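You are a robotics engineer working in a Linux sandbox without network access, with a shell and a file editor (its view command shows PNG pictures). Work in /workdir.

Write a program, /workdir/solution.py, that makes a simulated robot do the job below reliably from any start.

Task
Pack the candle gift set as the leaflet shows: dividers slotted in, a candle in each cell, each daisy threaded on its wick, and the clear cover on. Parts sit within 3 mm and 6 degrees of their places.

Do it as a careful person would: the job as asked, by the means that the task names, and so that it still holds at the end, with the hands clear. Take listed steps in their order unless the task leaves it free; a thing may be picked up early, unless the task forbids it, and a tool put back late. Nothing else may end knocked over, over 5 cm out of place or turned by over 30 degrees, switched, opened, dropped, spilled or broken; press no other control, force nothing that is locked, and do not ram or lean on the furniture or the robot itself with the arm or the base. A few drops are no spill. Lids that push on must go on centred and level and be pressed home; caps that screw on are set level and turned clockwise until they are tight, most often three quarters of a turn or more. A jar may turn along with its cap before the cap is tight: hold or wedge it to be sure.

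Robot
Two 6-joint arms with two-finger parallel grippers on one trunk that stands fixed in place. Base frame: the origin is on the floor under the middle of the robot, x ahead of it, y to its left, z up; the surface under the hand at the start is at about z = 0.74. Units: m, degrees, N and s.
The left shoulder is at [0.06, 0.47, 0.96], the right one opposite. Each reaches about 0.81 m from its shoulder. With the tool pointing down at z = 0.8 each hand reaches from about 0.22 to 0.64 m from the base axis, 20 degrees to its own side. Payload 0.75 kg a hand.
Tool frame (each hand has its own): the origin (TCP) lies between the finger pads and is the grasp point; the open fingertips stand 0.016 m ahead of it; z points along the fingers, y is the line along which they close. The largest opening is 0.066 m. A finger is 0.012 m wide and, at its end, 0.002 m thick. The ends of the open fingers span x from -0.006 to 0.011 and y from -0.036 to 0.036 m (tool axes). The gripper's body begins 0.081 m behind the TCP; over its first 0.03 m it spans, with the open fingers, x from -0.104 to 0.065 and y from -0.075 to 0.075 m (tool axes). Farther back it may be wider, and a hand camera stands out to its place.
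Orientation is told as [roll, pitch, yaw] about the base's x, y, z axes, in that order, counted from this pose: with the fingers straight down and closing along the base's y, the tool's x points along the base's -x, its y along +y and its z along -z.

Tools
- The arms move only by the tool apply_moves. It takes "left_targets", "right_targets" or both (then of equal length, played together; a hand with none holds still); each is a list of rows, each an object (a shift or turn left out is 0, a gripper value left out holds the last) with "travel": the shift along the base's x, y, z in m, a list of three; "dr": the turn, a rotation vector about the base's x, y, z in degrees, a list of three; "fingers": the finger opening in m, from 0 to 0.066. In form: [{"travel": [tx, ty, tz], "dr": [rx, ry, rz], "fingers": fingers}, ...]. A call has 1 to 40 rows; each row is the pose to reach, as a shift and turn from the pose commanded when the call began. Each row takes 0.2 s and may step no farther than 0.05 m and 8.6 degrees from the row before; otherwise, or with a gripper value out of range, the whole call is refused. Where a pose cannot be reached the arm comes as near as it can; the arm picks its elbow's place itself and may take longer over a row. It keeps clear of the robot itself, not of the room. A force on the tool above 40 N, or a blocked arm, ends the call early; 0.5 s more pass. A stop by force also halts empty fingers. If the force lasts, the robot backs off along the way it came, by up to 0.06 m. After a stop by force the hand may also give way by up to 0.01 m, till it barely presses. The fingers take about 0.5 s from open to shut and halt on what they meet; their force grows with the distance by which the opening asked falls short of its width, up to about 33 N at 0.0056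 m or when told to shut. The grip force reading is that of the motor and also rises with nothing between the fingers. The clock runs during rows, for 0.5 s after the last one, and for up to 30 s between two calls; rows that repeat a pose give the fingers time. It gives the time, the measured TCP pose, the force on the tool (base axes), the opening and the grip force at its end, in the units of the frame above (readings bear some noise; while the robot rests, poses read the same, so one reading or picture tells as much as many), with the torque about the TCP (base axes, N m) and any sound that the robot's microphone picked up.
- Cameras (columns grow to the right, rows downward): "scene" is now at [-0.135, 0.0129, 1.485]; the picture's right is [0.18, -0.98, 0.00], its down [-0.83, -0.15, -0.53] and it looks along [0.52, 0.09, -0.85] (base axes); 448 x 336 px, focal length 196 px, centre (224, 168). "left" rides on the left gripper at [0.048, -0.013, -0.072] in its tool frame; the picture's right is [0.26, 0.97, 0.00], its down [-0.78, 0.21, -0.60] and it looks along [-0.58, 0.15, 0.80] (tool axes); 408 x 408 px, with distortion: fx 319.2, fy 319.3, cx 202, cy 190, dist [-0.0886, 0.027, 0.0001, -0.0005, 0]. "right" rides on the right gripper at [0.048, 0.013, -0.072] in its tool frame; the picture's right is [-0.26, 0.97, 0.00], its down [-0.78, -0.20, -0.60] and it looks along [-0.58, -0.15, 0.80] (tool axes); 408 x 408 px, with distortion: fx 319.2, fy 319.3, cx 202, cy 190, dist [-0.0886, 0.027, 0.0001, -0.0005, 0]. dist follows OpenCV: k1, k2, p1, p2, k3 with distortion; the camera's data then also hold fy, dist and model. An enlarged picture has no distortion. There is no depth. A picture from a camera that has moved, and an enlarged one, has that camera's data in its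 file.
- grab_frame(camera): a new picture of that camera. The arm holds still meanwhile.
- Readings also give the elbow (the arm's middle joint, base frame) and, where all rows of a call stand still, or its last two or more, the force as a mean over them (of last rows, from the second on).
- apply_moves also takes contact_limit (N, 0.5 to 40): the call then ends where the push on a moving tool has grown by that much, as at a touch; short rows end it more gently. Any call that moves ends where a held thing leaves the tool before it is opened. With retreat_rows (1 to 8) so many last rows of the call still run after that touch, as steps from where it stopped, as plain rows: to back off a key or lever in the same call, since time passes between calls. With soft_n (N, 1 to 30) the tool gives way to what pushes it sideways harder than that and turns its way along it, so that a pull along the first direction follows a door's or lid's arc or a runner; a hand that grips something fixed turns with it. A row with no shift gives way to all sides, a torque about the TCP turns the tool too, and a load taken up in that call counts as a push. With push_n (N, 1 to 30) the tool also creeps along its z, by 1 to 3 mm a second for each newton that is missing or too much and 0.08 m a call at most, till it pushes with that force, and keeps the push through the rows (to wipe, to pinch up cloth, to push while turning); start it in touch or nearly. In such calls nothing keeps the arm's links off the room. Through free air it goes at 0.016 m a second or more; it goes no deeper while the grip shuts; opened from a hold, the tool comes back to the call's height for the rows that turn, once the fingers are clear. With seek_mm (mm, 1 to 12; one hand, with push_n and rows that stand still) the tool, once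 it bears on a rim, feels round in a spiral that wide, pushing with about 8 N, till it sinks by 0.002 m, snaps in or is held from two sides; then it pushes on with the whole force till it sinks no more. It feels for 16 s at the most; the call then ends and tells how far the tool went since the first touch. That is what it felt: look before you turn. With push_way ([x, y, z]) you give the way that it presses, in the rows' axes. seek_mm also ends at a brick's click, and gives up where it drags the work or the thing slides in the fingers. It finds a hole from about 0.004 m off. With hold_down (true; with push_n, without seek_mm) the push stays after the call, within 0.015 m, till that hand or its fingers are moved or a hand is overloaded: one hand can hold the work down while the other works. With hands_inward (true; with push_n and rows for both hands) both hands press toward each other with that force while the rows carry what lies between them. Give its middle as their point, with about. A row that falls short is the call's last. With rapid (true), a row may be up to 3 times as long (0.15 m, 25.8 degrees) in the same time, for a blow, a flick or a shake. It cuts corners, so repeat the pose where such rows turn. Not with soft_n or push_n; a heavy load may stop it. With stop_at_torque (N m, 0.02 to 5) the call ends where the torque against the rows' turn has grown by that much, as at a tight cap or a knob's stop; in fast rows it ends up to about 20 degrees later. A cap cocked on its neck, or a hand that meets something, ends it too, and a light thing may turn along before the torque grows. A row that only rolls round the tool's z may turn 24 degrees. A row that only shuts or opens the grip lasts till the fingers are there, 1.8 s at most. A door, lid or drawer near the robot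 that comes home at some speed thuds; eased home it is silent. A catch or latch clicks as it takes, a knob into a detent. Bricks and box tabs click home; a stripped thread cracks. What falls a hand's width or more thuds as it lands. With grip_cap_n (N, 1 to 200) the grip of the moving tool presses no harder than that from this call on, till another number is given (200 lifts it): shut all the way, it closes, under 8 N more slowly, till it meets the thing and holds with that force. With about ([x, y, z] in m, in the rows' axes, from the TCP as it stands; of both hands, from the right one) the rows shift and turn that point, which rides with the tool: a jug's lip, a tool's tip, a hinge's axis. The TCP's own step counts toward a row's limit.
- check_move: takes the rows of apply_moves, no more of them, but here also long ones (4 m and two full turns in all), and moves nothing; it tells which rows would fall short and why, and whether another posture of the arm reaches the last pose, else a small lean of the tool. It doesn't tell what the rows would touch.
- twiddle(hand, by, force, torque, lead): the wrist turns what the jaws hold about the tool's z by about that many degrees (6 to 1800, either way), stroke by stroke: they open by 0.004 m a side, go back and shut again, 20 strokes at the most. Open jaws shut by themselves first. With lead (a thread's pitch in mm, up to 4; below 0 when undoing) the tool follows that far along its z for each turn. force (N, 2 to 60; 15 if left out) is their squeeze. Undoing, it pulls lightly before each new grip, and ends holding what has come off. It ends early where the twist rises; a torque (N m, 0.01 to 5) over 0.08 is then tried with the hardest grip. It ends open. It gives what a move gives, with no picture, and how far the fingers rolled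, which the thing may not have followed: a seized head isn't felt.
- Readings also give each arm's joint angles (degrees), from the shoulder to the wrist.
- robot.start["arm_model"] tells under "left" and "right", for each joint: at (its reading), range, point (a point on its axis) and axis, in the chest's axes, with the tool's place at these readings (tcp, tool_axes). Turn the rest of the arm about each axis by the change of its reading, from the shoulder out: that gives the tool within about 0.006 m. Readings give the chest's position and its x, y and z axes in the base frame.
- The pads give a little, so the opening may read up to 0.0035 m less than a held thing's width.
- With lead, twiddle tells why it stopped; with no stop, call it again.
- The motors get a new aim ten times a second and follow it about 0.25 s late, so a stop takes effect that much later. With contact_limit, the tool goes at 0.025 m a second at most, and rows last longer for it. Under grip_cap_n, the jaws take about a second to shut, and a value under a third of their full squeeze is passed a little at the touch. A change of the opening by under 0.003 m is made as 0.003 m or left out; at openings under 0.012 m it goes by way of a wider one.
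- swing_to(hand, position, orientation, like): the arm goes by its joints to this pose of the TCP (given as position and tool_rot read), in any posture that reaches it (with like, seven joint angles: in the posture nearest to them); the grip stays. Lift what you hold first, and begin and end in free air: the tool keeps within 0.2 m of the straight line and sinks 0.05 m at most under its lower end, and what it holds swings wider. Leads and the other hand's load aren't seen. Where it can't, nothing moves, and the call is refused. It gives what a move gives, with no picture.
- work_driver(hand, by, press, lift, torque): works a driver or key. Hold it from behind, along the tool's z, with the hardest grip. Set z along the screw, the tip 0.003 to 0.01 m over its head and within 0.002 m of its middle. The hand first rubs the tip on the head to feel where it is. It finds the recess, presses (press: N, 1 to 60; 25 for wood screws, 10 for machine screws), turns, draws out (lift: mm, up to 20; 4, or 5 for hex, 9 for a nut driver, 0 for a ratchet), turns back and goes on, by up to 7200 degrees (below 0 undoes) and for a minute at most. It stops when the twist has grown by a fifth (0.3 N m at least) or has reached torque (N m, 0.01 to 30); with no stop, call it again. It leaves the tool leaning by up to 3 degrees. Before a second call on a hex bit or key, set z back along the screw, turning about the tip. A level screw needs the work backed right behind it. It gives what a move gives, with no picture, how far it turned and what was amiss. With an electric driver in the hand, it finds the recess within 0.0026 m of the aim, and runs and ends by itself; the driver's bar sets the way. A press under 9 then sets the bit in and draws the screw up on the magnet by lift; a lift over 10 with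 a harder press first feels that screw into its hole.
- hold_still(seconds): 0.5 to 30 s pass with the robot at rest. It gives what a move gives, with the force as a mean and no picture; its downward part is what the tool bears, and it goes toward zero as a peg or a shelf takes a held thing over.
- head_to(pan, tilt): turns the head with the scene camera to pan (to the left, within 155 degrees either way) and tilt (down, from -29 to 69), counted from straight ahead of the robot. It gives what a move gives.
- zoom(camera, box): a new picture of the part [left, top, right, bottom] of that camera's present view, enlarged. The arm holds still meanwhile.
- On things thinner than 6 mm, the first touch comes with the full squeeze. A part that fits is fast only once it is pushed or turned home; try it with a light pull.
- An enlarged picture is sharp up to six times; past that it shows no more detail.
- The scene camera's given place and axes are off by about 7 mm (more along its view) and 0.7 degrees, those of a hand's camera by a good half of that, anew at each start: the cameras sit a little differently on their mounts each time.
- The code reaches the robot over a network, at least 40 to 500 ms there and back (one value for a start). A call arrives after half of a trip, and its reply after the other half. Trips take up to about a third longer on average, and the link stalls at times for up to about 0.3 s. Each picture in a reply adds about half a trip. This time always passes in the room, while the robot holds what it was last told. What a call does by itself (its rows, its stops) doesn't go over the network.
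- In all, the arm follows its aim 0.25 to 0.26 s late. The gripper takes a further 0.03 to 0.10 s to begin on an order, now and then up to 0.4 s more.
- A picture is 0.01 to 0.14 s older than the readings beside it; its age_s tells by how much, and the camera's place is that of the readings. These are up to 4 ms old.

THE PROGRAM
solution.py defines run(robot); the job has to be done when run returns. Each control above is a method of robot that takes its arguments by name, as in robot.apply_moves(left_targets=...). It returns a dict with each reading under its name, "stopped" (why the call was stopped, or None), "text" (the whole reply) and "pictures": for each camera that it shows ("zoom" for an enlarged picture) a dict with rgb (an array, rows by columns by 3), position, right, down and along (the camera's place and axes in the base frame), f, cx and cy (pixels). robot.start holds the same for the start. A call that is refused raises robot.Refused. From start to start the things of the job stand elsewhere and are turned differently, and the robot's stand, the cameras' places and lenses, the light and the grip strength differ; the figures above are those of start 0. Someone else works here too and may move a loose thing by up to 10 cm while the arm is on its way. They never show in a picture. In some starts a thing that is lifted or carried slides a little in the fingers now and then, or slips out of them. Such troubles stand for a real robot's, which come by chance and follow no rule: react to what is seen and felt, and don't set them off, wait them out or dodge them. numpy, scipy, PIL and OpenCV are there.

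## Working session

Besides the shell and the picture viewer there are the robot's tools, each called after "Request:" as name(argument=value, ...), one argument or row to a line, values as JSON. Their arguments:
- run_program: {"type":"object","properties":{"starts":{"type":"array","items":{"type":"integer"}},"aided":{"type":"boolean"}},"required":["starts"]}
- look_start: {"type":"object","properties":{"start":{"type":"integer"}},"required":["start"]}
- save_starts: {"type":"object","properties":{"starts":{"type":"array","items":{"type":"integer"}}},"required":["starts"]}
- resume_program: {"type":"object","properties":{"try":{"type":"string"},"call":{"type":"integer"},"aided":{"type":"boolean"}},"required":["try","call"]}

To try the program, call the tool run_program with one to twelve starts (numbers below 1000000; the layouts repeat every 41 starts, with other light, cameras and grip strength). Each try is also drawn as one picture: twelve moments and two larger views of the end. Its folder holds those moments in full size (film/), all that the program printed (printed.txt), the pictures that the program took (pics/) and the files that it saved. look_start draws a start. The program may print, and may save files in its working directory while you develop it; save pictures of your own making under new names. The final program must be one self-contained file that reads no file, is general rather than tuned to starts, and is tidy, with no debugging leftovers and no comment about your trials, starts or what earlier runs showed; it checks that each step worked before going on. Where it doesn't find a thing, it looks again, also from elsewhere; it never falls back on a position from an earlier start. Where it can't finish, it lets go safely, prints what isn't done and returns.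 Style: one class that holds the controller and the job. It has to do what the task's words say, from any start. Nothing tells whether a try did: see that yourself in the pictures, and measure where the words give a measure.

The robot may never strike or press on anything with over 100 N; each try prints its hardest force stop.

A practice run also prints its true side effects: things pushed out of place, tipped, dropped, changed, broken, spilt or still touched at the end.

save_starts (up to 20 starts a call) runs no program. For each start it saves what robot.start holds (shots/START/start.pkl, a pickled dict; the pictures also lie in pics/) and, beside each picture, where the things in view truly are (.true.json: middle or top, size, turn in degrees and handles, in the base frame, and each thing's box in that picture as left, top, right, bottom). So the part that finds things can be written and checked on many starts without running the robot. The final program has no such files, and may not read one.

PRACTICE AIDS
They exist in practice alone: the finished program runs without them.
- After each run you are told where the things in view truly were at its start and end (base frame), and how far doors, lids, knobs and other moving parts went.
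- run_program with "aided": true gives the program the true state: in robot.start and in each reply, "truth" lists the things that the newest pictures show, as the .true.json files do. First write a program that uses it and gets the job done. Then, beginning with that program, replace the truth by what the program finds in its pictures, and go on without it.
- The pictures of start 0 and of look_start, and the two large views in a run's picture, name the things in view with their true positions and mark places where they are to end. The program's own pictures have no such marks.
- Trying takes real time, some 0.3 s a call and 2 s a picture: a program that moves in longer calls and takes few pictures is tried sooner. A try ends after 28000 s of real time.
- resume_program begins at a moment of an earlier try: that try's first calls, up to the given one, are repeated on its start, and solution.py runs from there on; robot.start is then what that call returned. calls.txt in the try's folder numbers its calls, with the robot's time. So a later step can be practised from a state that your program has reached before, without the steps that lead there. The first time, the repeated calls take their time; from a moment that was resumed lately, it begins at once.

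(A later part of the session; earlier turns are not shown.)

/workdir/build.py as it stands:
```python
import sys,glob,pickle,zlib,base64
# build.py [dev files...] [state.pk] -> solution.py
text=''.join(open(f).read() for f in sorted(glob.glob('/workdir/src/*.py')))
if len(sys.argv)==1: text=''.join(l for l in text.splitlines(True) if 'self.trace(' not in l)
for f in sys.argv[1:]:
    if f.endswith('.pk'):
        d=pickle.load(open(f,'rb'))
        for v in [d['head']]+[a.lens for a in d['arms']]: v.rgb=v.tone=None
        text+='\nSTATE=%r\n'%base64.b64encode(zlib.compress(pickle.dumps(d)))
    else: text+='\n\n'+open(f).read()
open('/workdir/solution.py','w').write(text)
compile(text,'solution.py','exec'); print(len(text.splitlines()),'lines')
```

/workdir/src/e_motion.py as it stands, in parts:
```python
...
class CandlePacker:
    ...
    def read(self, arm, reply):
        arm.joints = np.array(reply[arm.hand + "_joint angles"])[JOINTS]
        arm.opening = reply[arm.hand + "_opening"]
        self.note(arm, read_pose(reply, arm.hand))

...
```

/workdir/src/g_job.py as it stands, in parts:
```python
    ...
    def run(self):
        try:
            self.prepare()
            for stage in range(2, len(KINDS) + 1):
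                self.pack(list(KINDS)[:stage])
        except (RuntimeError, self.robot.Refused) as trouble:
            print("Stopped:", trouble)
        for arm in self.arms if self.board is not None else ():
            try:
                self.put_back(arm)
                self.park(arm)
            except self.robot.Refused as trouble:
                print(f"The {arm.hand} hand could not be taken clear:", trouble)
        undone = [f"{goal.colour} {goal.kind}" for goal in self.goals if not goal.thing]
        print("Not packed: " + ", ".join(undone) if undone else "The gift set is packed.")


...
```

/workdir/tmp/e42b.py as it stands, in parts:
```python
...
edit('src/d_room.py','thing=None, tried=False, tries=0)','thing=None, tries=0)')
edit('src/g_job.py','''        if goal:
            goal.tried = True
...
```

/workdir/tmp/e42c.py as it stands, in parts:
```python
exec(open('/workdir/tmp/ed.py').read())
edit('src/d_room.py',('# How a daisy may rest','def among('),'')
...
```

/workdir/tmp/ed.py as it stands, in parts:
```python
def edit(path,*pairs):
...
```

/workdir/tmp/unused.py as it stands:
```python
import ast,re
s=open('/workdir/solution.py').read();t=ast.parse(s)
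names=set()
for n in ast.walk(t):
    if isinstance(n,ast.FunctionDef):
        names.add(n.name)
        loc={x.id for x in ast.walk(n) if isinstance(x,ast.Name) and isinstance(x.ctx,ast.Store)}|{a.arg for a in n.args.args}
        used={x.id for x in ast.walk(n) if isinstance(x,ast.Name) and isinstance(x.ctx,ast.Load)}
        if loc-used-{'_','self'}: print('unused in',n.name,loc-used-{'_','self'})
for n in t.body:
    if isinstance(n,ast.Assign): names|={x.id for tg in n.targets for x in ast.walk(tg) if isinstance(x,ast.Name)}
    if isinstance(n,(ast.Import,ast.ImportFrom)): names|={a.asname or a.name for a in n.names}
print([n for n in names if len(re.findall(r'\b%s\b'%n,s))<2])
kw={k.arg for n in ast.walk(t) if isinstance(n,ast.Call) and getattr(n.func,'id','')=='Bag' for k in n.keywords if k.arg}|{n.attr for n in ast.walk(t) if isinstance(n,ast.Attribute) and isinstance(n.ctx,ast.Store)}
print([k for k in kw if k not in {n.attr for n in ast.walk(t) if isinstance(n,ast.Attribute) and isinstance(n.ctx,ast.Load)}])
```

```bash
cd /workdir && cat src/a_base.py src/c_arms.py
```

```text
"""Pack the candle gift set: dividers, candles, daisies and the clear cover.

Lengths are in metres, angles in degrees, and poses are 4 x 4 matrices. A "step" is a
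shift and a rotation vector, six numbers in the axes of the pose that it is applied to.
"""
from functools import lru_cache
from itertools import product
from types import SimpleNamespace as Bag

import cv2
import numpy as np
from numpy.linalg import inv, norm
from scipy.spatial.transform import Rotation

BOARD, TABLE = 0.749, 0.740         # heights of the work board and of the table under it
UP = np.array([0.0, 0.0, 1.0])
DOWN = np.diag([-1.0, 1.0, -1.0])   # axes of a tool that points straight down
TIP = 0.016                         # the fingertips stand this far ahead of the TCP
WRIST = 0.2                         # the wrist lies this far behind the TCP
WIDE = 0.066


# ---------------------------------------------------------------------------- geometry

def turn(vector):
    return cv2.Rodrigues(np.radians(np.asarray(vector, float)))[0]


def pose(place=(0.0, 0.0, 0.0), axes=np.eye(3)):
    result = np.eye(4)
    result[:3, :3], result[:3, 3] = axes, place
    return result


def level(x, y, z, yaw=0.0):
    return pose((x, y, z), turn((0, 0, yaw)))


def stepped(start, step):
    return start @ pose(step[:3], turn(step[3:]))


def step_between(start, end):
    relative = inv(start) @ end
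    return np.r_[relative[:3, 3], Rotation.from_matrix(relative[:3, :3]).as_rotvec(degrees=True)]


def shifted(start, shift):
    return pose(start[:3, 3] + shift, start[:3, :3])


def twisted(frame, angle):
    return stepped(frame, (0, 0, 0, 0, 0, angle))


def untwisted(frame, like):
    """The frame, turned about its own z to lie nearest to another."""
    return twisted(frame, step_between(frame, like)[5])


def carry(frame, points):
    return np.asarray(points, float) @ frame[:3, :3].T + frame[:3, 3]


def unit(vectors):
    return vectors / np.maximum(norm(vectors, axis=-1, keepdims=True), 1e-12)


def heading(vector):
    return np.degrees(np.arctan2(vector[1], vector[0]))


def tilt_of(frame):
    return np.degrees(np.arccos(np.clip(frame[2, 2], -1, 1)))


def circle(radius, height, angles):
    angles = np.radians(angles)
    return np.stack(np.broadcast_arrays(radius * np.cos(angles), radius * np.sin(angles), height), -1)


def lattice(xs, ys, zs):
    return np.array(list(product(np.atleast_1d(xs), np.atleast_1d(ys), np.atleast_1d(zs))), float)


HULL = np.vstack([lattice((-0.105, 0.04), (-0.078, 0.078), -0.076), lattice(0.07, (-0.03, 0.03), -0.064)])


def gripper_gap(points, opening):
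    """Rough distance from points, given in the tool frame, to the gripper."""
    x, y, back = points[..., 0], np.abs(points[..., 1]), TIP - points[..., 2]
    up = np.clip(back, 0, 0.06)
    finger = np.max([-back, opening / 2 - y, 0.95 * (y - opening / 2 - 0.0015 - 0.4 * up),
                     0.9 * (x - 0.004 - 0.5 * up), 0.9 * (-x - 0.004 - 0.4 * up)], axis=0)
    body = np.max([0.092 - back, y - 0.078, x - 0.04, -x - 0.105], axis=0)
    camera = np.max([0.08 - back, y - 0.03, x - 0.07, -x], axis=0)
    return np.min([finger, body, camera], axis=0)


# ---------------------------------------------------------------------------- pictures

def camera_pose(picture):
    u, _, v = np.linalg.svd(np.array([picture["right"], picture["down"], picture["along"]], float).T)
    return pose(picture["position"], u @ v)


def make_view(picture, place):
    """A picture with its lens and the camera's pose.

    `tone` is its logarithm, `grain` the doubled direction of its edges, and `free` marks the usable pixels.
    """
    tone = np.log(cv2.GaussianBlur(np.asarray(picture["rgb"], np.float32), (0, 0), 0.6) + 8)
    x, y = (cv2.Sobel(tone, cv2.CV_32F, 1 - k, k, scale=0.125) for k in (0, 1))
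    grain = np.stack([(x * x - y * y).sum(2), (2 * x * y).sum(2)], -1) / ((x * x + y * y).sum(2)[..., None] + 0.0016)
    return Bag(rgb=np.asarray(picture["rgb"]), tone=tone, slopes=(x, y), grain=grain,
               free=np.ones(tone.shape[:2], np.float32), pose=place,
               focal=np.array([picture["f"], picture.get("fy", picture["f"])]),
               centre=np.array([picture["cx"], picture["cy"]]) - 0.5,
               lens=np.array(picture.get("dist", np.zeros(5)), float))


def project(view, points):
    local = (points - view.pose[:3, 3]) @ view.pose[:3, :3]
    xy = local[..., :2] / np.maximum(local[..., 2:], 1e-3)
    if view.lens.any():
        k1, k2, p1, p2, k3 = view.lens
        x, y = xy[..., 0], xy[..., 1]
        r2 = np.minimum(x * x + y * y, 1.5)
        gain = 1 + r2 * (k1 + r2 * (k2 + r2 * k3))
        xy = np.stack([x * gain + 2 * p1 * x * y + p2 * (r2 + 2 * x * x),
                       y * gain + 2 * p2 * x * y + p1 * (r2 + 2 * y * y)], -1)
    return xy * view.focal + view.centre


def rays(view, pixels):
    flat = (np.asarray(pixels, float).reshape(-1, 1, 2) - view.centre) / view.focal
    xy = cv2.undistortPoints(flat, np.eye(3), view.lens).reshape(-1, 2)
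    return unit(np.c_[xy, np.ones(len(xy))] @ view.pose[:3, :3].T).reshape(np.shape(pixels)[:-1] + (3,))


def sample(image, pixels):
    """Interpolated values of an image; zero outside it."""
    flat = np.asarray(pixels, np.float32).reshape(-1, 2)
    count = len(flat)
    flat = np.vstack([flat, np.zeros((1024 - count % 1024, 2), np.float32)]).reshape(-1, 1024, 2)
    values = cv2.remap(image, flat, None, cv2.INTER_LINEAR).reshape((-1,) + image.shape[2:])
    return values[:count].reshape(np.shape(pixels)[:-1] + image.shape[2:])


def pixel_size(view, point):
    return norm(point - view.pose[:3, 3]) / view.focal[0]


def copied(view):
    return Bag(**{**vars(view), "free": view.free.copy()})


def off_centre(view, points):
    """How far points lie from a view's middle: 0.5 is its border."""
    return np.abs(project(view, points) / view.free.shape[::-1] - 0.5).max(-1)


def hide_points(view, points):
    """Rule out the part of a view that a convex body with these points covers."""
    ahead = (points - view.pose[:3, 3]) @ view.pose[:3, 2] > 0.01
    if ahead.any():
        outline = cv2.convexHull(np.clip(project(view, points[ahead]), -9000, 9000).astype(np.int32))
        cv2.fillConvexPoly(view.free, outline, 0)
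        cv2.polylines(view.free, [outline], True, 0, 3)


def hide_edges(view, model, place):
    points, tangents, _ = model(view, place)
    ends = project(view, carry(place, points[:, None] + np.array([[-0.007], [0.007]]) * tangents[:, None]))
    cv2.polylines(view.free, np.clip(ends, -9000, 9000).round().astype(np.int32), False, 0, 4)


def hide_fingers(view, tool, opening):
    blade = np.linspace([(-2.7, -0.2, 16), (7, -0.2, 16), (7, 2.5, 16)],
                        [(-24.5, 5.6, -45), (10, 12, -45), (19.6, 28, -45)], 8)
    finger = 1e-3 * np.vstack([*blade, (-12, 80, -30), (-60, 80, -50), (-60, 12, -50)]) + (0, opening / 2, 0)
    pair = np.array([finger, finger * (1, -1, 1)])
    for solid in pair if opening > 0.008 else [np.vstack(pair)]:
        hide_points(view, carry(tool, solid))


def hide_arms(view):
    """Rule out the nearly black arms in the view of another camera."""
    light = cv2.blur(view.rgb.max(2), (3, 3))
    view.free[cv2.erode(light, np.ones((5, 5), np.uint8)) < 0.36 * np.median(light)] = 0


# ---------------------------------------------------------------------------- fitting
# A model is a function of a view and a pose. It gives the thing's edges that show in the
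# view: points and tangents in the thing's own frame, and the change of colour across each,
# which is zero for an edge that may be lighter on either side.

def edge_normals(view, place, points, tangents):
    pixels = project(view, carry(place, points))
    along = project(view, carry(place, points + 1e-4 * tangents)) - pixels
    return pixels, unit(along[:, ::-1] * [-1, 1])


def usable_edges(view, model, place):
    points, tangents, change = model(view, place)
    pixels, normals = edge_normals(view, place, points, tangents)
    keep = (sample(view.free, pixels + 2 * normals) > 0.99) & (sample(view.free, pixels - 2 * normals) > 0.99)
    return points[keep], pixels[keep], normals[keep], unit(change[keep])


def edge_offsets(view, pixels, normals, change, reach):
    """How far along each normal the picture shows that change of colour; NaN where it doesn't."""
    gap = max(1, int(reach / 5))
    along = 0.5 * np.arange(-int(2 * reach) - gap - 1, int(2 * reach) + gap + 2)
    line = pixels[:, None] + along[:, None] * normals[:, None]
    side = 1.5 * (normals[:, ::-1] * [1, -1])[:, None]
    colour = sum(np.exp(sample(view.tone, line + k * side)) for k in (-1, 0, 1))
    either = ~change.any(1, keepdims=True)
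    profile = np.einsum("nkc,nc->nk", colour / colour.mean(1, keepdims=True), change + 0.5 * either)
    free = sample(view.free, line + side) * sample(view.free, line - side) > 0.99
    slope = np.where(free[:, 2 * gap:] & free[:, :-2 * gap], profile[:, 2 * gap:] - profile[:, :-2 * gap], np.nan)
    slope = np.where(either, np.abs(slope), slope)
    before, here, after = slope[:, :-2], slope[:, 1:-1], slope[:, 2:]
    along = along[gap + 1:-gap - 1]
    peak = (here >= before) & (here > after) & (here > 0.025)
    merit = np.sqrt(np.where(peak, here, 0)) * np.exp(-(along / reach) ** 2)
    best = np.arange(len(merit)), merit.argmax(1)
    vertex = 0.25 * (before - after)[best] / np.minimum((before - 2 * here + after)[best], -1e-9)
    return np.where(merit[best] > 0, along[best[1]] + vertex, np.nan)


def fit(views, model, start, spread, reaches, prior=None, grain=0.00012):
    """Draw a model onto the edges in the views, searching `reaches` (m) to either side in turn.

    The pose may leave `prior` (or `start`) by steps spread @ u with u of about unit size.
    The result tells the pose, how sharply it is known, and what share of the edges agreed.
    """
    spread = np.diag(spread) if np.ndim(spread) == 1 else spread
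    prior = start if prior is None else prior
    u = np.linalg.lstsq(spread, step_between(prior, start), rcond=None)[0]
    probes = np.diag([1e-5] * 3 + [0.01] * 3)
    place = stepped(prior, spread @ u)
    for reach in reaches:
        found, expected = [], 0
        for view in views:
            points, pixels, normals, change = usable_edges(view, model, place)
            if len(points):
                size = pixel_size(view, carry(place, points.mean(0)))
                width = max(reach / size, 2.0)
                offsets = edge_offsets(view, pixels, normals, change, width)
                seen = np.isfinite(offsets)
                found.append((view, points[seen], (pixels + offsets[:, None] * normals)[seen], normals[seen],
                              max(width / 6, grain / size, 0.3)))
                expected += len(points)
        if sum(len(entry[1]) for entry in found) < 6:
            return Bag(pose=place, sharpness=np.zeros((6, 6)), share=0.0, count=0)

        def misses(trial):
            return np.concatenate([((project(v, carry(trial, p)) - at) * n).sum(1) / noise
                                   for v, p, at, n, noise in found])

        for _ in range(4):
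            miss = misses(place)
            slopes = np.stack([(misses(stepped(place, p)) - miss) / p.sum() for p in probes], 1)
            weighted = slopes.T / (1 + miss ** 2) * min(1, 30 / len(miss))     # neighbouring points err alike
            sharpness = weighted @ slopes
            u -= np.linalg.solve(spread.T @ sharpness @ spread + np.eye(len(u)), spread.T @ weighted @ miss + u)
            place = stepped(prior, spread @ u)
    count = int((np.abs(misses(place)) < 2).sum())
    return Bag(pose=place, sharpness=sharpness, share=count / expected, count=count)


def edge_strength(view, pixels, normals, change, width):
    """How strongly, from -1 to 1, the blurred picture shows each edge at each of many sets of pixels."""
    def along(image, weights, where):
        values = sample(cv2.GaussianBlur(image * view.free[..., None], (0, 0), width), pixels[:, where])
        return np.einsum("mnc,nc->mn", values, np.float32(weights[where]))

    signed, strength, (nx, ny) = change.any(1), np.zeros(pixels.shape[:2]), normals.T[..., None]
    strength[:, signed] = 6 * width * sum(along(slope, change * n, signed) for slope, n in zip(view.slopes, (nx, ny)))
    strength[:, ~signed] = 2.5 * along(view.grain, np.c_[nx * nx - ny * ny, 2 * nx * ny], ~signed)
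    return np.tanh(strength)


def sweep(view, model, start, shifts, blur, count=70):
    """How well a model matches a view when it is moved from a pose by each of many shifts."""
    points, tangents, change = model(view, start)
    some = np.random.default_rng(0).permutation(len(points))[:count]
    if len(some) < 20:
        return np.zeros(len(shifts))
    normals = edge_normals(view, start, points[some], tangents[some])[1]
    pixels = project(view, carry(start, points[some]) + shifts[:, None])
    width = max(blur / pixel_size(view, start[:3, 3]), 0.7)
    return edge_strength(view, pixels, normals, unit(change[some]), width).mean(1)


def hunt(views, model, start, spread, blurs):
    """Search widely for a model's pose: draw many poses, keep the best, draw again among them."""
    spread = np.diag(spread) if np.ndim(spread) == 1 else spread
    chance = np.random.default_rng(0)
    draws, place = 1.3 * chance.standard_normal((2500, spread.shape[1])), start
    for blur in blurs:
        steps, merit = draws @ spread.T, -0.2 * (draws ** 2).sum(1)
        turns = Rotation.from_rotvec(steps[:, 3:], degrees=True).as_matrix()
        for view in views:
            points, _, normals, change = usable_edges(view, model, place)
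            some = chance.permutation(len(points))[:250]
            if len(some):
                pixels = project(view, carry(start, points[some] @ turns.transpose(0, 2, 1) + steps[:, None, :3]))
                width = max(blur / pixel_size(view, start[:3, 3]), 0.7)
                merit += edge_strength(view, pixels, normals[some], change[some], width).sum(1)
        best = draws[np.argsort(-merit)[:40]]
        place = stepped(start, spread @ best[0])
        scatter = chance.standard_normal((1000, 40)) @ (best - best.mean(0)) / 40 ** 0.5
        draws = np.vstack([best, best[chance.integers(0, 20, 1000)] + 0.8 * scatter])
    return place


def find(views, model, start, spread, blur, grain=0.00012):
    """Hunt for a model from a given blur down, and then fit it."""
    place = hunt(views, model, start, spread, blur * np.array([1, 0.5, 0.25, 0.15]))
    return fit(views, model, place, spread, blur * np.array([0.4, 0.2, 0.12]), start, grain)


def leeway(place, pivot, shifts, turns, spin=0.0, axes=np.eye(3)):
    """The spread of a pose that may shift along and turn about axes through a pivot, and spin about its own z."""
    local = place[:3, :3].T @ axes
    spread = np.block([[local * shifts, np.radians(np.cross(pivot, local.T).T) * turns], [0 * local, local * turns]])
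    return np.c_[spread, (0, 0, 0, 0, 0, spin)]


# ---------------------------------------------------------------------------- the arms

JOINTS = [0, 1, 3, 4, 5, 6]     # the third of the seven joints is fixed
REACH = 0.594                   # the farthest that the wrist goes from the shoulder
TRUNK = 0.185                   # the gripper's hull has to stay ahead of this x
# How far an arm may differ from its readings: joint zeros, a step of its foot, a step of its tool.
DOUBT = np.array([0.5, 0.7, 1.0, 2.5, 2.5, 2.5, 0.015, 0.015, 0.006, 0.1, 0.1, 1.0] + [0.001] * 3 + [0.2] * 3)


def read_pose(reply, hand):
    axes = Rotation.from_euler("xyz", reply[hand + "_tool_rot"], degrees=True).as_matrix() @ DOWN
    return pose(reply[hand + "_position"], axes)


def make_arm(start, hand):
    model, chest = start["arm_model"][hand], np.array(start["chest position"])
    u, _, v = np.linalg.svd(np.array(model["tool_axes"]).T)
    points, picture = np.array(model["point"])[JOINTS] + chest, start["pictures"][hand]
    mount = inv(read_pose(start, hand)) @ camera_pose(picture)
    return Bag(hand=hand, points=points, axes=unit(np.array(model["axis"])[JOINTS]), shoulder=points[1],
               zero=np.array(model["at"])[JOINTS], home=pose(model["tcp"] + chest, u @ v),
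               limits=np.array(model["range"])[JOINTS], errors=np.zeros(18), spread=np.diag(DOUBT),
               stated_mount=mount, mount=mount, lens=make_view(picture, mount),
               command=read_pose(start, hand), held=None, failures=[])


def forward(arm, joints):
    """The tool's pose as it would be read, and its shift and turn per degree of each joint."""
    frame, axes, points = np.eye(4), np.empty((6, 3)), np.empty((6, 3))
    for k in range(6):
        axes[k], points[k] = frame[:3, :3] @ arm.axes[k], carry(frame, arm.points[k])
        spin = turn(arm.axes[k] * (joints[k] - arm.zero[k]))
        frame = frame @ pose(arm.points[k] - spin @ arm.points[k], spin)
    frame = frame @ arm.home
    return frame, np.vstack([np.radians(np.cross(axes, frame[:3, 3] - points)).T, axes.T])


def inverse(arm, goal, joints):
    for _ in range(40):
        frame, slopes = forward(arm, joints)
        miss = step_between(frame, goal).reshape(2, 3) @ frame[:3, :3].T
        change = np.linalg.lstsq(slopes, miss.ravel(), rcond=None)[0]
        joints = joints + change * min(1, 15 / max(np.abs(change).max(), 1e-9))
        if np.abs(change).max() < 1e-3:
            return joints
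    return None


def foot_of(arm, errors):
    shoulder = pose(arm.shoulder)
    return stepped(shoulder, errors[6:12]) @ inv(shoulder)


def true_tool(arm, joints, errors=None):
    errors = arm.errors if errors is None else errors
    return stepped(foot_of(arm, errors) @ forward(arm, joints + errors[:6])[0], errors[12:])


def wrist_of(arm, tool):
    """The wrist's place from the shoulder, and the tool's roll out of the arm's plane."""
    wrist = tool[:3, 3] - WRIST * tool[:3, 2] - arm.shoulder - arm.errors[6:9]
    across = np.cross(UP, wrist)
    return wrist, np.degrees(np.arctan2(-across @ tool[:3, 0], across @ tool[:3, 1]))


def joints_for(arm, tool, near=None):
    """The joint readings at which the tool truly has this pose; None if there are none."""
    if near is None:
        wrist, roll = wrist_of(arm, tool)
        near = np.array([arm.axes[0, 2] * heading(wrist), 20, 80, 0, 60, -roll * arm.axes[5] @ arm.home[:3, 2]])
    goal = inv(foot_of(arm, arm.errors)) @ tool @ inv(stepped(np.eye(4), arm.errors[12:]))
    joints = inverse(arm, goal, near + arm.errors[:6])
    return None if joints is None else joints - arm.errors[:6]


def workable(arm, joints):
    """Whether a posture keeps off the trunk, off the joints' limits and off the wrist's dead point."""
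    if joints is None:
        return False
    tool = forward(arm, joints)[0]
    wrist = carry(tool, (0, 0, -WRIST))
    return (norm(wrist - arm.shoulder) < REACH and norm((wrist - arm.shoulder)[:2]) > 0.2 and norm(wrist[:2]) > 0.155
            and carry(tool, HULL)[:, 0].min() > TRUNK and joints[4] > 18 and abs(joints[3]) < 100
            and (np.abs(joints - arm.limits.mean(1)) < np.diff(arm.limits)[:, 0] / 2 - 4).all())


def line(arm, joints, tool):
    """Postures that lead the tool straight from a posture to a pose; None if it can't follow."""
    start, postures = true_tool(arm, joints), [joints]
    step = step_between(start, tool)
    for share in np.linspace(0, 1, int(norm(step[:3]) / 0.02 + norm(step[3:]) / 10) + 2)[1:]:
        postures.append(joints_for(arm, stepped(start, share * step), postures[-1]))
        if postures[-1] is None:
            return None
    return np.array(postures)


def leaning(bearing, lean, roll=0.0):
    """Axes of a tool whose tip leans from straight down toward a compass bearing."""
    return turn((0, 0, bearing)) @ turn((0, -lean, 0)) @ DOWN @ turn((0, 0, roll))


def motor_lead(arm, joints, ways):
    """How far the motors must be told beyond a posture, against weight and against friction."""
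    tool, slopes = forward(arm, joints)
    levers = np.degrees(slopes[2])
    wrist_lever = norm((tool[:3, 3] - WRIST * tool[:3, 2] - arm.shoulder)[:2])
    sag = np.array([0, 0.066 - 2.4 * wrist_lever, -0.47, 2.6 * levers[3], 0.9 * levers[4], 0])
    return sag + ways * np.array([0.13, 0.22 - 0.55 * sag[1], 0.38, 0, 0, 0])


def seen_slopes(arm, joints, thing):
    """A fixed thing's pose in the hand camera's frame, and how it changes with the arm's errors."""
    seen = [inv(true_tool(arm, joints, arm.errors + probe) @ arm.mount) @ thing
            for probe in np.vstack([np.zeros(18), np.diag(DOUBT * 1e-3)])]
    return seen[0], np.stack([step_between(seen[0], other) for other in seen[1:]], 1) / (DOUBT * 1e-3)


def calibrate(arm, sightings, thing):
    """Find the arm's errors that best explain its sightings of a thing at a known place."""
    slack = np.diag(np.square([0.00025] * 3 + [0.1] * 3))
    for lap in range(4):
        normal, pull = np.diag(DOUBT ** -2), arm.errors / DOUBT ** 2
        for sighting in sightings:
            seen, slopes = seen_slopes(arm, sighting.joints, thing)
            miss = step_between(sighting.seen, seen)
            weight = sighting.sharpness @ inv(np.eye(6) + slack @ sighting.sharpness)
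            sighting.strain = miss @ weight @ miss
            weight = weight / (1 + (lap > 1) * sighting.strain / 25)
            normal, pull = normal + slopes.T @ weight @ slopes, pull + slopes.T @ weight @ miss
        arm.errors = arm.errors - np.linalg.solve(normal, pull)
    arm.spread = np.linalg.cholesky(inv(normal))


# Views of the board for learning an arm: the point aimed at, the tool's bearing, lean and roll, the range.
STUDIES = [(-0.05, 0.03, 0, 5, 0, 0.33), (-0.08, 0.1, 30, 20, 0, 0.3), (-0.06, 0.0, -50, 0, 0, 0.26),
           (-0.1, 0.12, 0, -15, 0, 0.24), (-0.06, 0.08, 0, 12, 80, 0.24), (-0.06, 0.05, 0, 12, -90, 0.24),
           (-0.02, -0.06, 0, 25, 0, 0.24), (-0.1, -0.08, 45, 5, 0, 0.22)]
```

```bash
cd /workdir && cat src/e_motion.py
```

```text
# ---------------------------------------------------------------------------- the job

class CandlePacker:
    """Controls the two arms and the cameras, and packs the set with them."""

    def __init__(self, robot):
        self.robot = robot
        self.left, self.right = self.arms = [make_arm(robot.start, hand) for hand in ("left", "right")]
        for arm in self.arms:
            self.read(arm, robot.start)
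        self.head, self.head_error, self.corrections = None, np.eye(4), {}
        self.board = self.tray = None
        self.things, self.goals, self.moves = [], list_goals(), 0

    # ------------------------------------------------------------------------ moving

    def read(self, arm, reply):
        arm.joints = np.array(reply[arm.hand + "_joint angles"])[JOINTS]
        arm.opening = reply[arm.hand + "_opening"]
        self.note(arm, read_pose(reply, arm.hand))

    def note(self, arm, reading):
        joints = inverse(arm, reading, arm.joints)
        arm.joints = arm.joints if joints is None else joints
        arm.tool = true_tool(arm, arm.joints)
        if arm.held:
            arm.held.pose = arm.tool @ arm.held.in_hand

    def send(self, arm, commands, fingers=None, **options):
        """Play commanded poses, and tell whether the arm got through them."""
        poses = [arm.command]
        for command in commands:
            step = step_between(poses[-1], command)
            parts = int(max(norm(step[:3]) / 0.048, norm(step[3:]) / 8.3)) + 1
            poses += [stepped(poses[-1], step * (k + 1) / parts) for k in range(parts)]
        grip = {} if fingers is None else {"fingers": float(fingers)}
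        for first in range(1, len(poses), 40):
            part = np.array(poses[first:first + 40])
            turns = Rotation.from_matrix(part[:, :3, :3] @ arm.command[:3, :3].T).as_rotvec(degrees=True)
            rows = [dict(travel=shift.tolist(), dr=spin.tolist(), **grip)
                    for shift, spin in zip(part[:, :3, 3] - arm.command[:3, 3], turns)]
            reply = self.robot.apply_moves(**{arm.hand + "_targets": rows}, **options)
            self.read(arm, reply)
            arm.command = part[-1]
            if reply["stopped"] or "out of reach" in reply["text"]:
                self.swing(arm, forward(arm, arm.joints + motor_lead(arm, arm.joints, 0))[0])
                return False
        return True

    def swing(self, arm, command):
        """Go to a pose by the joints. This makes the commanded pose known, as it isn't after a move cut short."""
        angles = Rotation.from_matrix(command[:3, :3] @ DOWN).as_euler("xyz", degrees=True)
        arm.command = command
        for _ in range(3):
            try:
                reply = self.robot.swing_to(hand=arm.hand, position=command[:3, 3].tolist(),
                                            orientation=angles.tolist(), like=np.insert(arm.joints, 2, 0).tolist())
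            except self.robot.Refused:
                arm.command = forward(arm, arm.joints)[0]
                return
            self.read(arm, reply)
            if not reply["stopped"]:
                return

    def follow(self, arm, legs, pace=0.045, fingers=None):
        """Run through lists of postures, easing into each one's end and leading the soft joints."""
        commands = []
        for leg in legs:
            tools = [forward(arm, joints)[0] for joints in leg]
            steps = np.array([step_between(a, b) for a, b in zip(tools, tools[1:])])
            effort = np.r_[0, np.cumsum(np.maximum(norm(steps[:, :3], axis=1) / pace, norm(steps[:, 3:], axis=1) / 8))]
            speeds = np.r_[0.35, np.ones(max(int(effort[-1]), 1)), 0.5, 0.15]
            share = np.r_[0, np.cumsum(speeds)] / speeds.sum()
            postures = np.stack([np.interp(share * effort[-1], effort, column) for column in leg.T], 1)
            ways = np.tanh(np.diff(postures, axis=0) / np.diff(share)[:, None] / 0.08)
            commands += [forward(arm, q + motor_lead(arm, q, way))[0] for q, way in zip(postures[1:], ways)]
        return self.send(arm, commands, fingers)

    def straight(self, arm, tool, pace=0.02, fingers=None):
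        leg = line(arm, arm.joints, tool)
        return leg is not None and self.follow(arm, [leg], pace, fingers)

    def approach(self, arm, tool, point, tolerance):
        """Come down to a pose so that a point of the tool arrives within a tolerance of its place.

        The joints stick in small moves, so a miss is mended by a new run-up that is aimed off by part of it.
        """
        out = unit((tool[:3, 3] - arm.shoulder) * (1, 1, 0))
        across, aim, miss = np.cross(UP, out), shifted(tool, 0.0006 * (out + UP)), np.ones(3)
        for lap in range(8):
            if lap and abs(miss @ across) < tolerance:
                goal, run_up = shifted(aim, (arm.tool - aim)[:3, 3] @ across * across), 0.016 * UP
            else:
                goal, run_up = aim, 0.016 * UP + 0.003 * across
            high = line(arm, arm.joints, shifted(goal, run_up))
            low = None if high is None else line(arm, high[-1], goal)
            if low is None or not self.follow(arm, [high, low], 0.02):
                return False
            miss = carry(tool, point) - carry(arm.tool, point)
            self.trace("miss", np.array([out, across, UP]) @ miss, tool[:3, :3] @ step_between(tool, arm.tool)[3:])
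            if max(abs(miss @ out), abs(miss @ across)) < tolerance * (1 + 0.1 * lap):
                return True
            aim = shifted(aim, miss / (1.5 + lap))
        return False

    def sink(self, arm, depth, pace=0.006):
        """Go on straight down from an approach, with the first joint's motor left slack."""
        wrists = [carry(tool, (0, 0, -WRIST)) - arm.shoulder for tool in (arm.command, forward(arm, arm.joints)[0])]
        across = unit(np.cross(UP, wrists[1]))
        start = shifted(arm.command, -(wrists[0] @ across) * across)
        return self.send(arm, [shifted(start, -fall * UP) for fall in np.linspace(0, depth, int(depth / pace) + 2)[1:]])

    def grip(self, arm, opening, **options):
        self.send(arm, [arm.command] * 2, opening, **options)

    def rest_pose(self, arm):
        """Out of the way, with the hand's camera looking across the board."""
        return pose((0.33, arm.shoulder[1], 1.1), turn((0, 0, -74 * np.sign(arm.shoulder[1]))) @ DOWN)

    def other(self, arm):
        return self.right if arm is self.left else self.left

    def obstacles(self, *spared):
        loose = [thing for thing in self.things if not among(thing, spared)]
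        return np.vstack([carry(self.board, STAND_POINTS), carry(self.board, LEAFLET), carry(self.tray, TRAY_POINTS)]
                         + [carry(thing.pose, KINDS[thing.kind].cloud) for thing in loose])

    def travel(self, arm, tool, fingers=None):
        """Go to a pose through free air, passing as high as the things on the way demand."""
        points, opening = self.obstacles(arm.held), max(arm.opening, fingers or 0)
        goal, routes = joints_for(arm, tool), []
        for height in np.arange(min(arm.tool[2, 3], tool[2, 3]), 1.12, 0.02) if goal is not None else ():
            rise = line(arm, arm.joints, raised(arm, arm.tool, height))
            fall = line(arm, goal, raised(arm, tool, height))
            if rise is None or fall is None:
                continue
            cross = np.linspace(rise[-1], fall[-1], int(np.abs(rise[-1] - fall[-1]).max() / 2) + 2)
            room = min(clearance(true_tool(arm, joints), opening, points, arm.held) for joints in cross)
            routes.append((room, [leg for leg in (rise, cross, fall[::-1]) if np.ptp(leg, axis=0).max() > 0.5]))
            if room > 0.018 or np.ptp(cross, axis=0).max() < 1:
                break
        if not routes:
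            return False
        legs = max(routes, key=lambda route: route[0])[1]
        return self.follow(arm, legs or [np.array([arm.joints, goal])], fingers=fingers)

    def park(self, arm):
        for _ in range(2):
            if norm((arm.tool - self.rest_pose(arm))[:3, 3]) > 0.05:
                self.travel(arm, self.rest_pose(arm), None if arm.held else WIDE)
                self.swing(arm, arm.command)

    # ------------------------------------------------------------------------ looking

    def picture(self, camera, view, middle, radius):
        """The camera's whole picture, or the part of its view within a radius of a point."""
        size = np.array(view.free.shape[::-1], float)
        scale = np.clip(2 * radius / pixel_size(view, middle) / size[0], 1 / 6, 1) if radius else 1
        if scale > 0.85:
            return self.robot.grab_frame(camera=camera)["pictures"][camera]
        corner = np.clip(project(view, middle) - scale * size / 2, 0, (1 - scale) * size)
        return self.robot.zoom(camera=camera, box=np.r_[corner, corner + scale * size].tolist())["pictures"]["zoom"]

    def look(self, arm, middle=None, radius=None):
        arm.lens.pose = arm.tool @ arm.mount
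        picture = self.picture(arm.hand, arm.lens, middle, radius)
        self.note(arm, camera_pose(picture) @ inv(arm.stated_mount))
        view = make_view(picture, arm.tool @ arm.mount)
        hide_fingers(view, arm.tool, arm.opening)
        return view

    def overlook(self, middle=None, radius=None):
        picture = self.picture("scene", self.head, middle, radius)
        return make_view(picture, self.head_error @ camera_pose(picture))

    def aim(self, arm, middle, axes, distance):
        """A pose with these axes from which the hand's camera sees a point, farther off if need be."""
        points, inward = self.obstacles(arm.held), unit((arm.shoulder - middle) * (1, 1, 0))
        retreats = product(np.arange(0, 0.16, 0.02), repeat=2)
        for back, aside in sorted(retreats, key=lambda retreat: retreat[0] + 1.5 * retreat[1]):
            camera = middle - (distance + back) * axes @ unit(np.array([-0.5, 0, 0.87])) + aside * inward
            tool = pose(camera - axes @ arm.mount[:3, 3], axes)
            if (aside < 0.4 * (distance + back) and norm(wrist_of(arm, tool)[0]) < REACH
                    and clearance(tool, WIDE, points) > 0.045 and workable(arm, joints_for(arm, tool))):
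                return tool
        return None

    # ------------------------------------------------------------------------ getting ready

    def find_board(self, pan):
        """Find the board with the tray and the dividers on it, and correct the head camera's pose by it."""
        self.robot.head_to(pan=pan, tilt=48)
        picture = self.robot.grab_frame(camera="scene")["pictures"]["scene"]
        self.head = make_view(picture, camera_pose(picture))
        middle, shifts = level(0.48, 0.12, BOARD), lattice(spaced(0.15, 0.005), spaced(0.35, 0.005), 0)
        model, spread = board_model(), np.array([0.012] * 3 + [0.8, 0.8, 1.5])
        scores = sweep(self.overlook(middle[:3, 3], 0.6), model, middle, shifts, 0.004, 500)
        for _ in range(4):
            place = shifted(middle, shifts[scores.argmax()])
            scores[norm(shifts - shifts[scores.argmax()], axis=1) < 0.03] = -1
            views = [self.overlook(carry(place, (-0.06, 0, 0)), radius) for radius in (0.45, 0.23)]
            found = fit(views, model, hunt(views[:1], model, place, spread, (0.012, 0.006, 0.003, 0.002)), spread,
                        (0.006, 0.004, 0.003, 0.002), place)
            self.trace("board", views[0], model, place, found)
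            if found.share > 0.5:
                self.board = self.tray = level(*found.pose[:2, 3], BOARD)
                self.head_error = self.board @ inv(found.pose)
                self.head.pose = self.head_error @ self.head.pose
                return True
        return False

    def learn_camera(self, arm):
        """Find how the hand's camera sits, by the fingers that it sees."""
        view, model = self.look(arm), finger_model(arm.opening)
        view.pose, view.free = arm.stated_mount, np.ones_like(view.free)
        spread = np.array([0.003] * 3 + [0.4] * 3)
        found = fit([view], model, hunt([view], model, np.eye(4), spread, (0.003, 0.0015, 0.0007)), spread,
                    (0.0015, 0.0007, 0.0005), np.eye(4), grain=0)
        if found.share > 0.6:
            arm.mount = inv(found.pose) @ arm.stated_mount
        return found.share > 0.6

    def learn_arm(self, arm):
        """Look at the board from many sides and find how the arm differs from its readings."""
        model, sightings, toward = board_model(), [], np.sign(arm.shoulder[1])
        for x, y, swing, lean, roll, distance in STUDIES:
            middle = carry(self.board, (x, y if toward > 0 else -0.13 - 0.5 * y, 0))
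            axes = leaning(heading(middle - arm.shoulder) + swing * toward, lean, roll * toward)
            tool = self.aim(arm, middle, axes, distance)
            if tool is None or not self.travel(arm, tool):
                continue
            if not sightings:
                self.learn_camera(arm)
            view = self.look(arm)
            spread = seen_slopes(arm, arm.joints, self.board)[1] @ arm.spread
            spread = np.linalg.cholesky(spread @ spread.T + np.diag(np.square([0.001] * 3 + [0.25] * 3)))
            found = fit([view], model, hunt([view], model, self.board, spread, (0.008, 0.004, 0.002, 0.001, 0.0007)),
                        spread, (0.003, 0.0015, 0.001), self.board)
            if found.share > 0.45:
                sightings.append(Bag(joints=arm.joints, seen=inv(view.pose) @ found.pose, sharpness=found.sharpness))
                calibrate(arm, sightings, self.board)
                arm.tool = true_tool(arm, arm.joints)
            self.trace("study", arm, view, model, found, sightings)
        if len(sightings) < 4:
            raise RuntimeError(f"the {arm.hand} hand's camera could not find the board")
```

```bash
cd /workdir && cat src/f_find.py
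```

```text
    # ------------------------------------------------------------------------ finding things

    def ground(self, points):
        """The height of the tray's floor, the board or the table; it slopes where a thing rests on the board's edge."""
        beyond = np.maximum(np.abs(carry(inv(self.board), points)[..., :2] + (0.06, 0)) - (0.159, 0.399), 0)
        within = (np.abs(carry(inv(self.tray), points)[..., :2]) < (PITCH, 2 * PITCH)).all(-1)
        return np.interp(norm(beyond, axis=-1), (0, 0.0125), (BOARD, TABLE)) + FLOOR * within

    def slope(self, point):
        rise = np.subtract(*(self.ground(point + way * np.eye(3)) for way in (0.001, -0.001))) / 0.002
        return turn(np.degrees(np.arctan(np.cross(rise, UP))))

    def place_of(self, goal):
        return stepped(goal.base.thing.pose, (0, 0, WAX, 0, 0, 0)) if goal.base else self.tray @ goal.place

    def packed(self, thing):
        return among(thing, [goal.thing for goal in self.goals])

    def near(self, place, kind, reach):
        """The things of a kind whose middles lie within reach of where one at this place would have it."""
        return [thing for thing in self.things
                if thing.kind == kind and norm(carry(thing.pose - place, KINDS[kind].middle)) < reach]

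    def lacking(self, kind, colour=None):
        """How many things of a kind, or of a kind and colour, are not accounted for."""
        wanted, known = ([each for each in group if each.kind == kind and colour in (None, each.colour)]
                         for group in (self.goals, self.things))
        return len(wanted) - len(known)

    def masked(self, view):
        """The view without what the things hide; slotted dividers count as tray, and the cover is clear."""
        view = copied(view)
        for thing in self.things:
            if not (thing.colour == "card" and self.packed(thing)):
                for solid in ribbon_prisms() if thing.kind == "cover" else [KINDS[thing.kind].cloud]:
                    hide_points(view, carry(thing.pose, solid.reshape(-1, 3)))
        return view

    def bared(self, views, thing):
        """Views of a candle without the daisies, of which a threaded one moves along with it."""
        views = [copied(view) for view in views]
        for view, daisy in product(views, self.things):
            if (thing.kind, daisy.kind) == ("candle", "daisy"):
                threaded = self.packed(daisy) and norm((daisy.pose - thing.pose)[:2, 3]) < 0.02
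                place = shifted(thing.pose, WAX * UP) if threaded else daisy.pose
                hide_points(view, carry(place, KINDS["daisy"].cloud))
        return views

    def model(self, thing, packed=False):
        return screened(model_of(thing.kind, thing.colour, packed), fitted_tray(self.slots()), self.tray)

    def locate(self, views, thing, doubt, least=0.45, shown=0.2):
        """Find a resting thing within about `doubt` of where it was thought to be.

        A share `least` of its edges that nothing hides has to agree, and a share `shown` of all.
        """
        kind, model = KINDS[thing.kind], self.model(thing, self.ground(thing.pose[:3, 3]) > BOARD)
        middle, tilt = carry(thing.pose, kind.middle), 0.2
        if thing.kind == "cover":
            tilt = 2.5
        elif tilt_of(thing.pose) > 3 or np.ptp(self.ground(middle + circle(0.005, 0, ROUND))) > 0:
            tilt = 1500 * doubt
        views, fits = self.bared(views, thing), []
        for spin in (0, 20, 40) if tilt_of(thing.pose) > 30 and doubt > 0.004 else (0,):
            start = twisted(thing.pose, spin)
            spread = leeway(start, kind.middle, (doubt, doubt, doubt * 0.8 if tilt > 1 else 0.0008),
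                            (tilt, tilt, 300 * doubt + tilt), 20 * (thing.kind == "candle"))
            fits.append(find(views, model, start, spread, min(doubt, 0.004)))
        found = max(fits, key=lambda each: each.share)
        for view in views: self.trace("locate", view, model, thing.pose, found, thing.kind, thing.colour, view is not views[0])
        if found.share < least or found.count <= shown * len(model(views[0], found.pose)[0]):
            return False
        thing.pose = found.pose
        return True

    def register(self, camera, view):
        """Set a resting camera's view right by the tray, or as it was last set if too little of the tray shows."""
        hide_arms(view)
        stated, known, best = view.pose, camera in self.corrections, 0.55
        start = self.tray @ self.corrections[camera] @ stated if known else stated
        for doubts in [(0.002,)] if known else [(0.003, 0.002), (0.006, 0.002), (0.01, 0.002)]:
            view.pose = start
            for doubt in doubts:
                spread = doubt * np.repeat((1, 70), 3)
                found = find([self.masked(view)], self.tray_edges(), self.tray, spread, doubt / 2 + 0.002)
                view.pose = self.tray @ inv(found.pose) @ view.pose
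            self.trace("watch", view, found.share, camera, doubts, step_between(start, view.pose))
            if found.share > best:
                best, self.corrections[camera] = found.share, inv(self.tray) @ view.pose @ inv(stated)
            if best > 0.75:
                break
        if camera not in self.corrections:
            return False
        view.pose, view.sure = self.tray @ self.corrections[camera] @ stated, best > 0.55
        return True

    def watch(self, arms, work):
        """Views of the tray and of some work over it, from the head and from resting hands."""
        middle = carry(self.tray, 0.04 * UP)
        views = {"scene": self.overlook(middle, 0.17)}
        views.update((arm.hand, self.look(arm, (middle + work[:3, 3]) / 2, 0.13)) for arm in arms)
        return [view for camera, view in views.items() if self.register(camera, view)]

    def locate_held(self, arm, views):
        """Find how the held thing sits in the fingers, even if it has slid in them."""
        thing = arm.held
        start, pivot, candle = thing.pose, carry(inv(thing.in_hand), (0.002, 0, 0.01)), thing.kind == "candle"
        views, model, fits = self.bared(views, thing), self.model(thing), []
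        for doubt, tilt in (0.0012, 0.5) if candle else (0.0015, 1.8), (0.005, 6):
            turns = 200 * doubt, tilt, 200 * doubt
            spread = leeway(start, pivot, (doubt, 0.0003, doubt), turns, 10 * candle, arm.tool[:3, :3])
            fits.append(find(views, model, start, spread, 0.002 + 0.2 * doubt))
        found = fits[1] if fits[1].share > fits[0].share + 0.08 else fits[0]
        for view in views: self.trace("held" + "w" * (found is fits[1]), view, model, start, found, thing.kind, thing.colour, view is not views[0])
        if found.share > 0.4:
            thing.pose, thing.in_hand = found.pose, inv(arm.tool) @ found.pose
        return found.share > 0.4

    def slots(self):
        return tuple(k for k, goal in enumerate(self.goals[:4]) if goal.thing)

    def tray_edges(self):
        return tray_model(self.slots())

    def locate_tray(self, view, doubt=0.002):
        """Find the tray, and move what is packed along with it."""
        start = level(*self.tray[:2, 3], BOARD, heading(self.tray[:, 0]))
        pivot = np.clip(carry(inv(start), view.pose[:3, 3] + 0.12 * view.pose[:3, 2]), -0.1, 0.1) * (doubt < 0.01)
        spread = leeway(start, pivot, (doubt, doubt, 0.0008), (0.2, 0.2, 300 * doubt))
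        view = self.masked(view) if doubt < 0.01 else view
        found = find([view], self.tray_edges(), start, spread, max(doubt / 4, 0.003))
        self.trace("tray", view, self.tray_edges(), start, found)
        if found.share < 0.45 or found.count < 25:
            return False
        for thing in filter(self.packed, self.things):
            thing.pose = found.pose @ inv(self.tray) @ thing.pose
        self.tray = found.pose
        return True

    def sweep_table(self, views, sought):
        """Spots on the table, the view that shows each best, and how well a thing matches in each resting pose."""
        grid = lattice(np.arange(-0.28, 0.2, sought.step), np.arange(-0.62, 0.62, sought.step), 0)
        spots = carry(self.board, grid[(grid[:, 0] < 0.15) | (np.abs(grid[:, 1]) > 0.28)])
        spots[:, 2] = self.ground(spots)
        middles = spots + carry(sought.rests[0], KINDS[sought.kind].middle)[2] * UP
        owners = np.argmin([off_centre(view, middles) for view in views], axis=0)
        scores, fallen = np.zeros((len(sought.rests), len(spots))), tilt_of(sought.rests[0]) > 10
        for k, view in enumerate(map(self.masked, views)):
            if fallen:
                hide_edges(view, box_model(board_boxes(()), TABLE_TOP), self.board)
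                hide_edges(view, self.tray_edges(), self.tray)
            width = 0.015 / pixel_size(view, self.board[:3, 3])
            busy = cv2.GaussianBlur(norm(view.grain, axis=2) * view.free, (0, 0), width)
            own = (owners == k) & (sample(busy, project(view, middles)) > (0.22 if fallen else 0.1))
            for colour, (r, rest) in product(sought.colours, enumerate(sought.rests)) if own.any() else ():
                model, centre = model_of(sought.kind, colour), spots[own].mean(0)
                match = sweep(view, model, shifted(rest, centre), spots[own] - centre, sought.step / 2)
                scores[r, own] = np.maximum(scores[r, own], match)
        return spots, owners, scores

    def search(self, views, sought):
        """Add the missing things of a kind that the views show in one of some resting poses."""
        views, kind, misses = [copied(view) for view in views], sought.kind, 0
        for view in views if sought.drawn else ():
            hide_points(view, carry(self.board, LEAFLET[LEAFLET[:, 2] > 0.03]))
        spots, owners, scores = self.sweep_table(views, sought)
        while misses < 15 and scores.max() > sought.match and self.lacking(kind):
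            r, k = np.unravel_index(scores.argmax(), scores.shape)
            view, place = self.masked(views[owners[k]]), shifted(sought.rests[r], spots[k])
            thing = Bag(kind=kind, colour=sought.colours[0], pose=place)
            if kind == "daisy":
                thing.pose, thing.colour = pose(spots[k], self.slope(spots[k])), colour_seen(view, kind, place)
            self.trace("try", kind, scores.max().round(2), grid_of(self.board, spots[k]), tilt_of(place))
            taken = self.locate([view], thing, sought.step, sought.least, 0.75 * sought.least)
            if taken and kind != "cover":
                thing.colour = colour_seen(view, kind, thing.pose)
            if taken and self.lacking(kind, thing.colour):
                self.things.append(thing)
            alike = taken | (np.array(sought.rests)[:, :3, 2] @ place[:3, 2] > 0.9)
            scores[np.ix_(alike, norm(spots - spots[k], axis=1) < (0.02 if taken else 3 * sought.step))] = 0
            misses += not taken

    def find_tray(self):
        """With the arms out of the way, find the tray from the head and set the resting cameras right by it.

        A tray that has moved is first sought widely, from the head or else from a hand.
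        """
        for arm in self.arms:
            self.park(arm)
        for arm in (None, None, *self.arms, None):
            view = self.overlook(carry(self.tray, 0.03 * UP), 0.18)
            if self.locate_tray(view, 0.003):
                self.corrections = {}
                self.watch(self.arms, shifted(self.tray, 0.1 * UP))
                return view
            self.locate_tray(self.look(arm) if arm else self.overlook(self.tray[:3, 3], 0.32), 0.05)
        raise RuntimeError("the tray was not found")

    def misplacement(self, thing, place, views):
        """How far from a place a thing is found to sit; infinite if it isn't seen there."""
        before, place = thing.pose, matching(place, thing)
        thing.pose = place
        if not self.locate(views, thing, 0.002):
            thing.pose = before
            return np.inf
        miss = (thing.pose - place)[:3, 3]
        return max(norm(miss[:2]), abs(miss[2]) - 0.001)

    def inspect(self, view):
        """The packed things that are still seen; a candle that seems to have shifted no longer counts as packed.

        A candle that carries a daisy is judged by the daisy, which shows better. Nothing is judged under the cover.
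        """
        kept, covered = [], self.near(self.tray, "cover", 0.1)
        for goal in self.goals:
            if goal.thing:
                place = self.tray @ goal.place
                shows = goal.base or goal.kind == "candle" and not self.near(shifted(place, WAX * UP), "daisy", 0.02)
                miss = self.misplacement(goal.thing, place, [view]) if shows and not covered else 0
                if np.isfinite(miss):
                    kept.append(goal.thing)
                    kept += self.near(self.tray @ goal.base.place, "candle", 0.015) if goal.base else []
                if miss > 0.0028:
                    self.trace("inspect", goal.kind, goal.colour, round(miss * 1e3, 1))
                    undone = goal.base if goal.base and np.isfinite(miss) else goal
                    undone.thing, undone.tries = None, undone.tries + 1
        return [thing for thing in self.things if among(thing, kept)]

    def survey(self, doubted=None):
        """Check what is packed, and find the rest: where it was, or else anywhere on the table.

        The head looks first, then each hand. Things of a doubted kind are sought afresh, and with the hands first.
        """
        view = self.find_tray()
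        known = [thing for thing in self.things if thing.kind != doubted or self.ground(thing.pose[:3, 3]) > BOARD]
        known += [Bag(kind=goal.kind, colour="card", pose=self.board @ at) for goal, at in zip(self.goals, STANDS)]
        self.things = self.inspect(view)
        middles = carry(self.board, lattice((-0.14, 0.04), spaced(0.435, 0.3), 0.02))
        for lap, arm in enumerate([None, *self.arms] + [None] * bool(doubted)):
            if len(self.things) == len(self.goals):
                break
            views = [self.look(arm, middle, 0.2) if arm else self.overlook(middle, 0.2) for middle in middles]
            for thing in sorted(known, key=lambda thing: thing.pose[0, 3]):
                if self.lacking(thing.kind, thing.colour) and not self.near(thing.pose, thing.kind, 0.01):
                    view = self.masked(min(views, key=lambda view: off_centre(view, thing.pose[:3, 3])))
                    self.things += [thing] * self.locate([view], thing, 0.002, 0.55, 0.3)
            for sought in SEARCHES if lap or not doubted else ():
                if self.lacking(sought.kind):
                    self.search(views, sought)
        self.trace("surveyed")
```

```bash
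cd /workdir && python3 - <<'E'
exec(open('tmp/ed.py').read())
edit('src/g_job.py','''        except (RuntimeError, self.robot.Refused) as trouble:
            print("Stopped:", trouble)
''','''        except Exception as trouble:    # whatever ends the job, the hands still have to let go and get clear
            print("Stopped:", trouble)
''')
E
cp -r src tmp/src_049; python3 build.py && grep -n "trace\|grid_of\|truth\|open(\|pickle" solution.py; awk 'length>120' solution.py | wc -l; python3 tmp/unused.py; python3 -c "import solution; print(solution.CandlePacker)"
```

```text
1690 lines
0
['__init__']
[]
<class 'solution.CandlePacker'>
```

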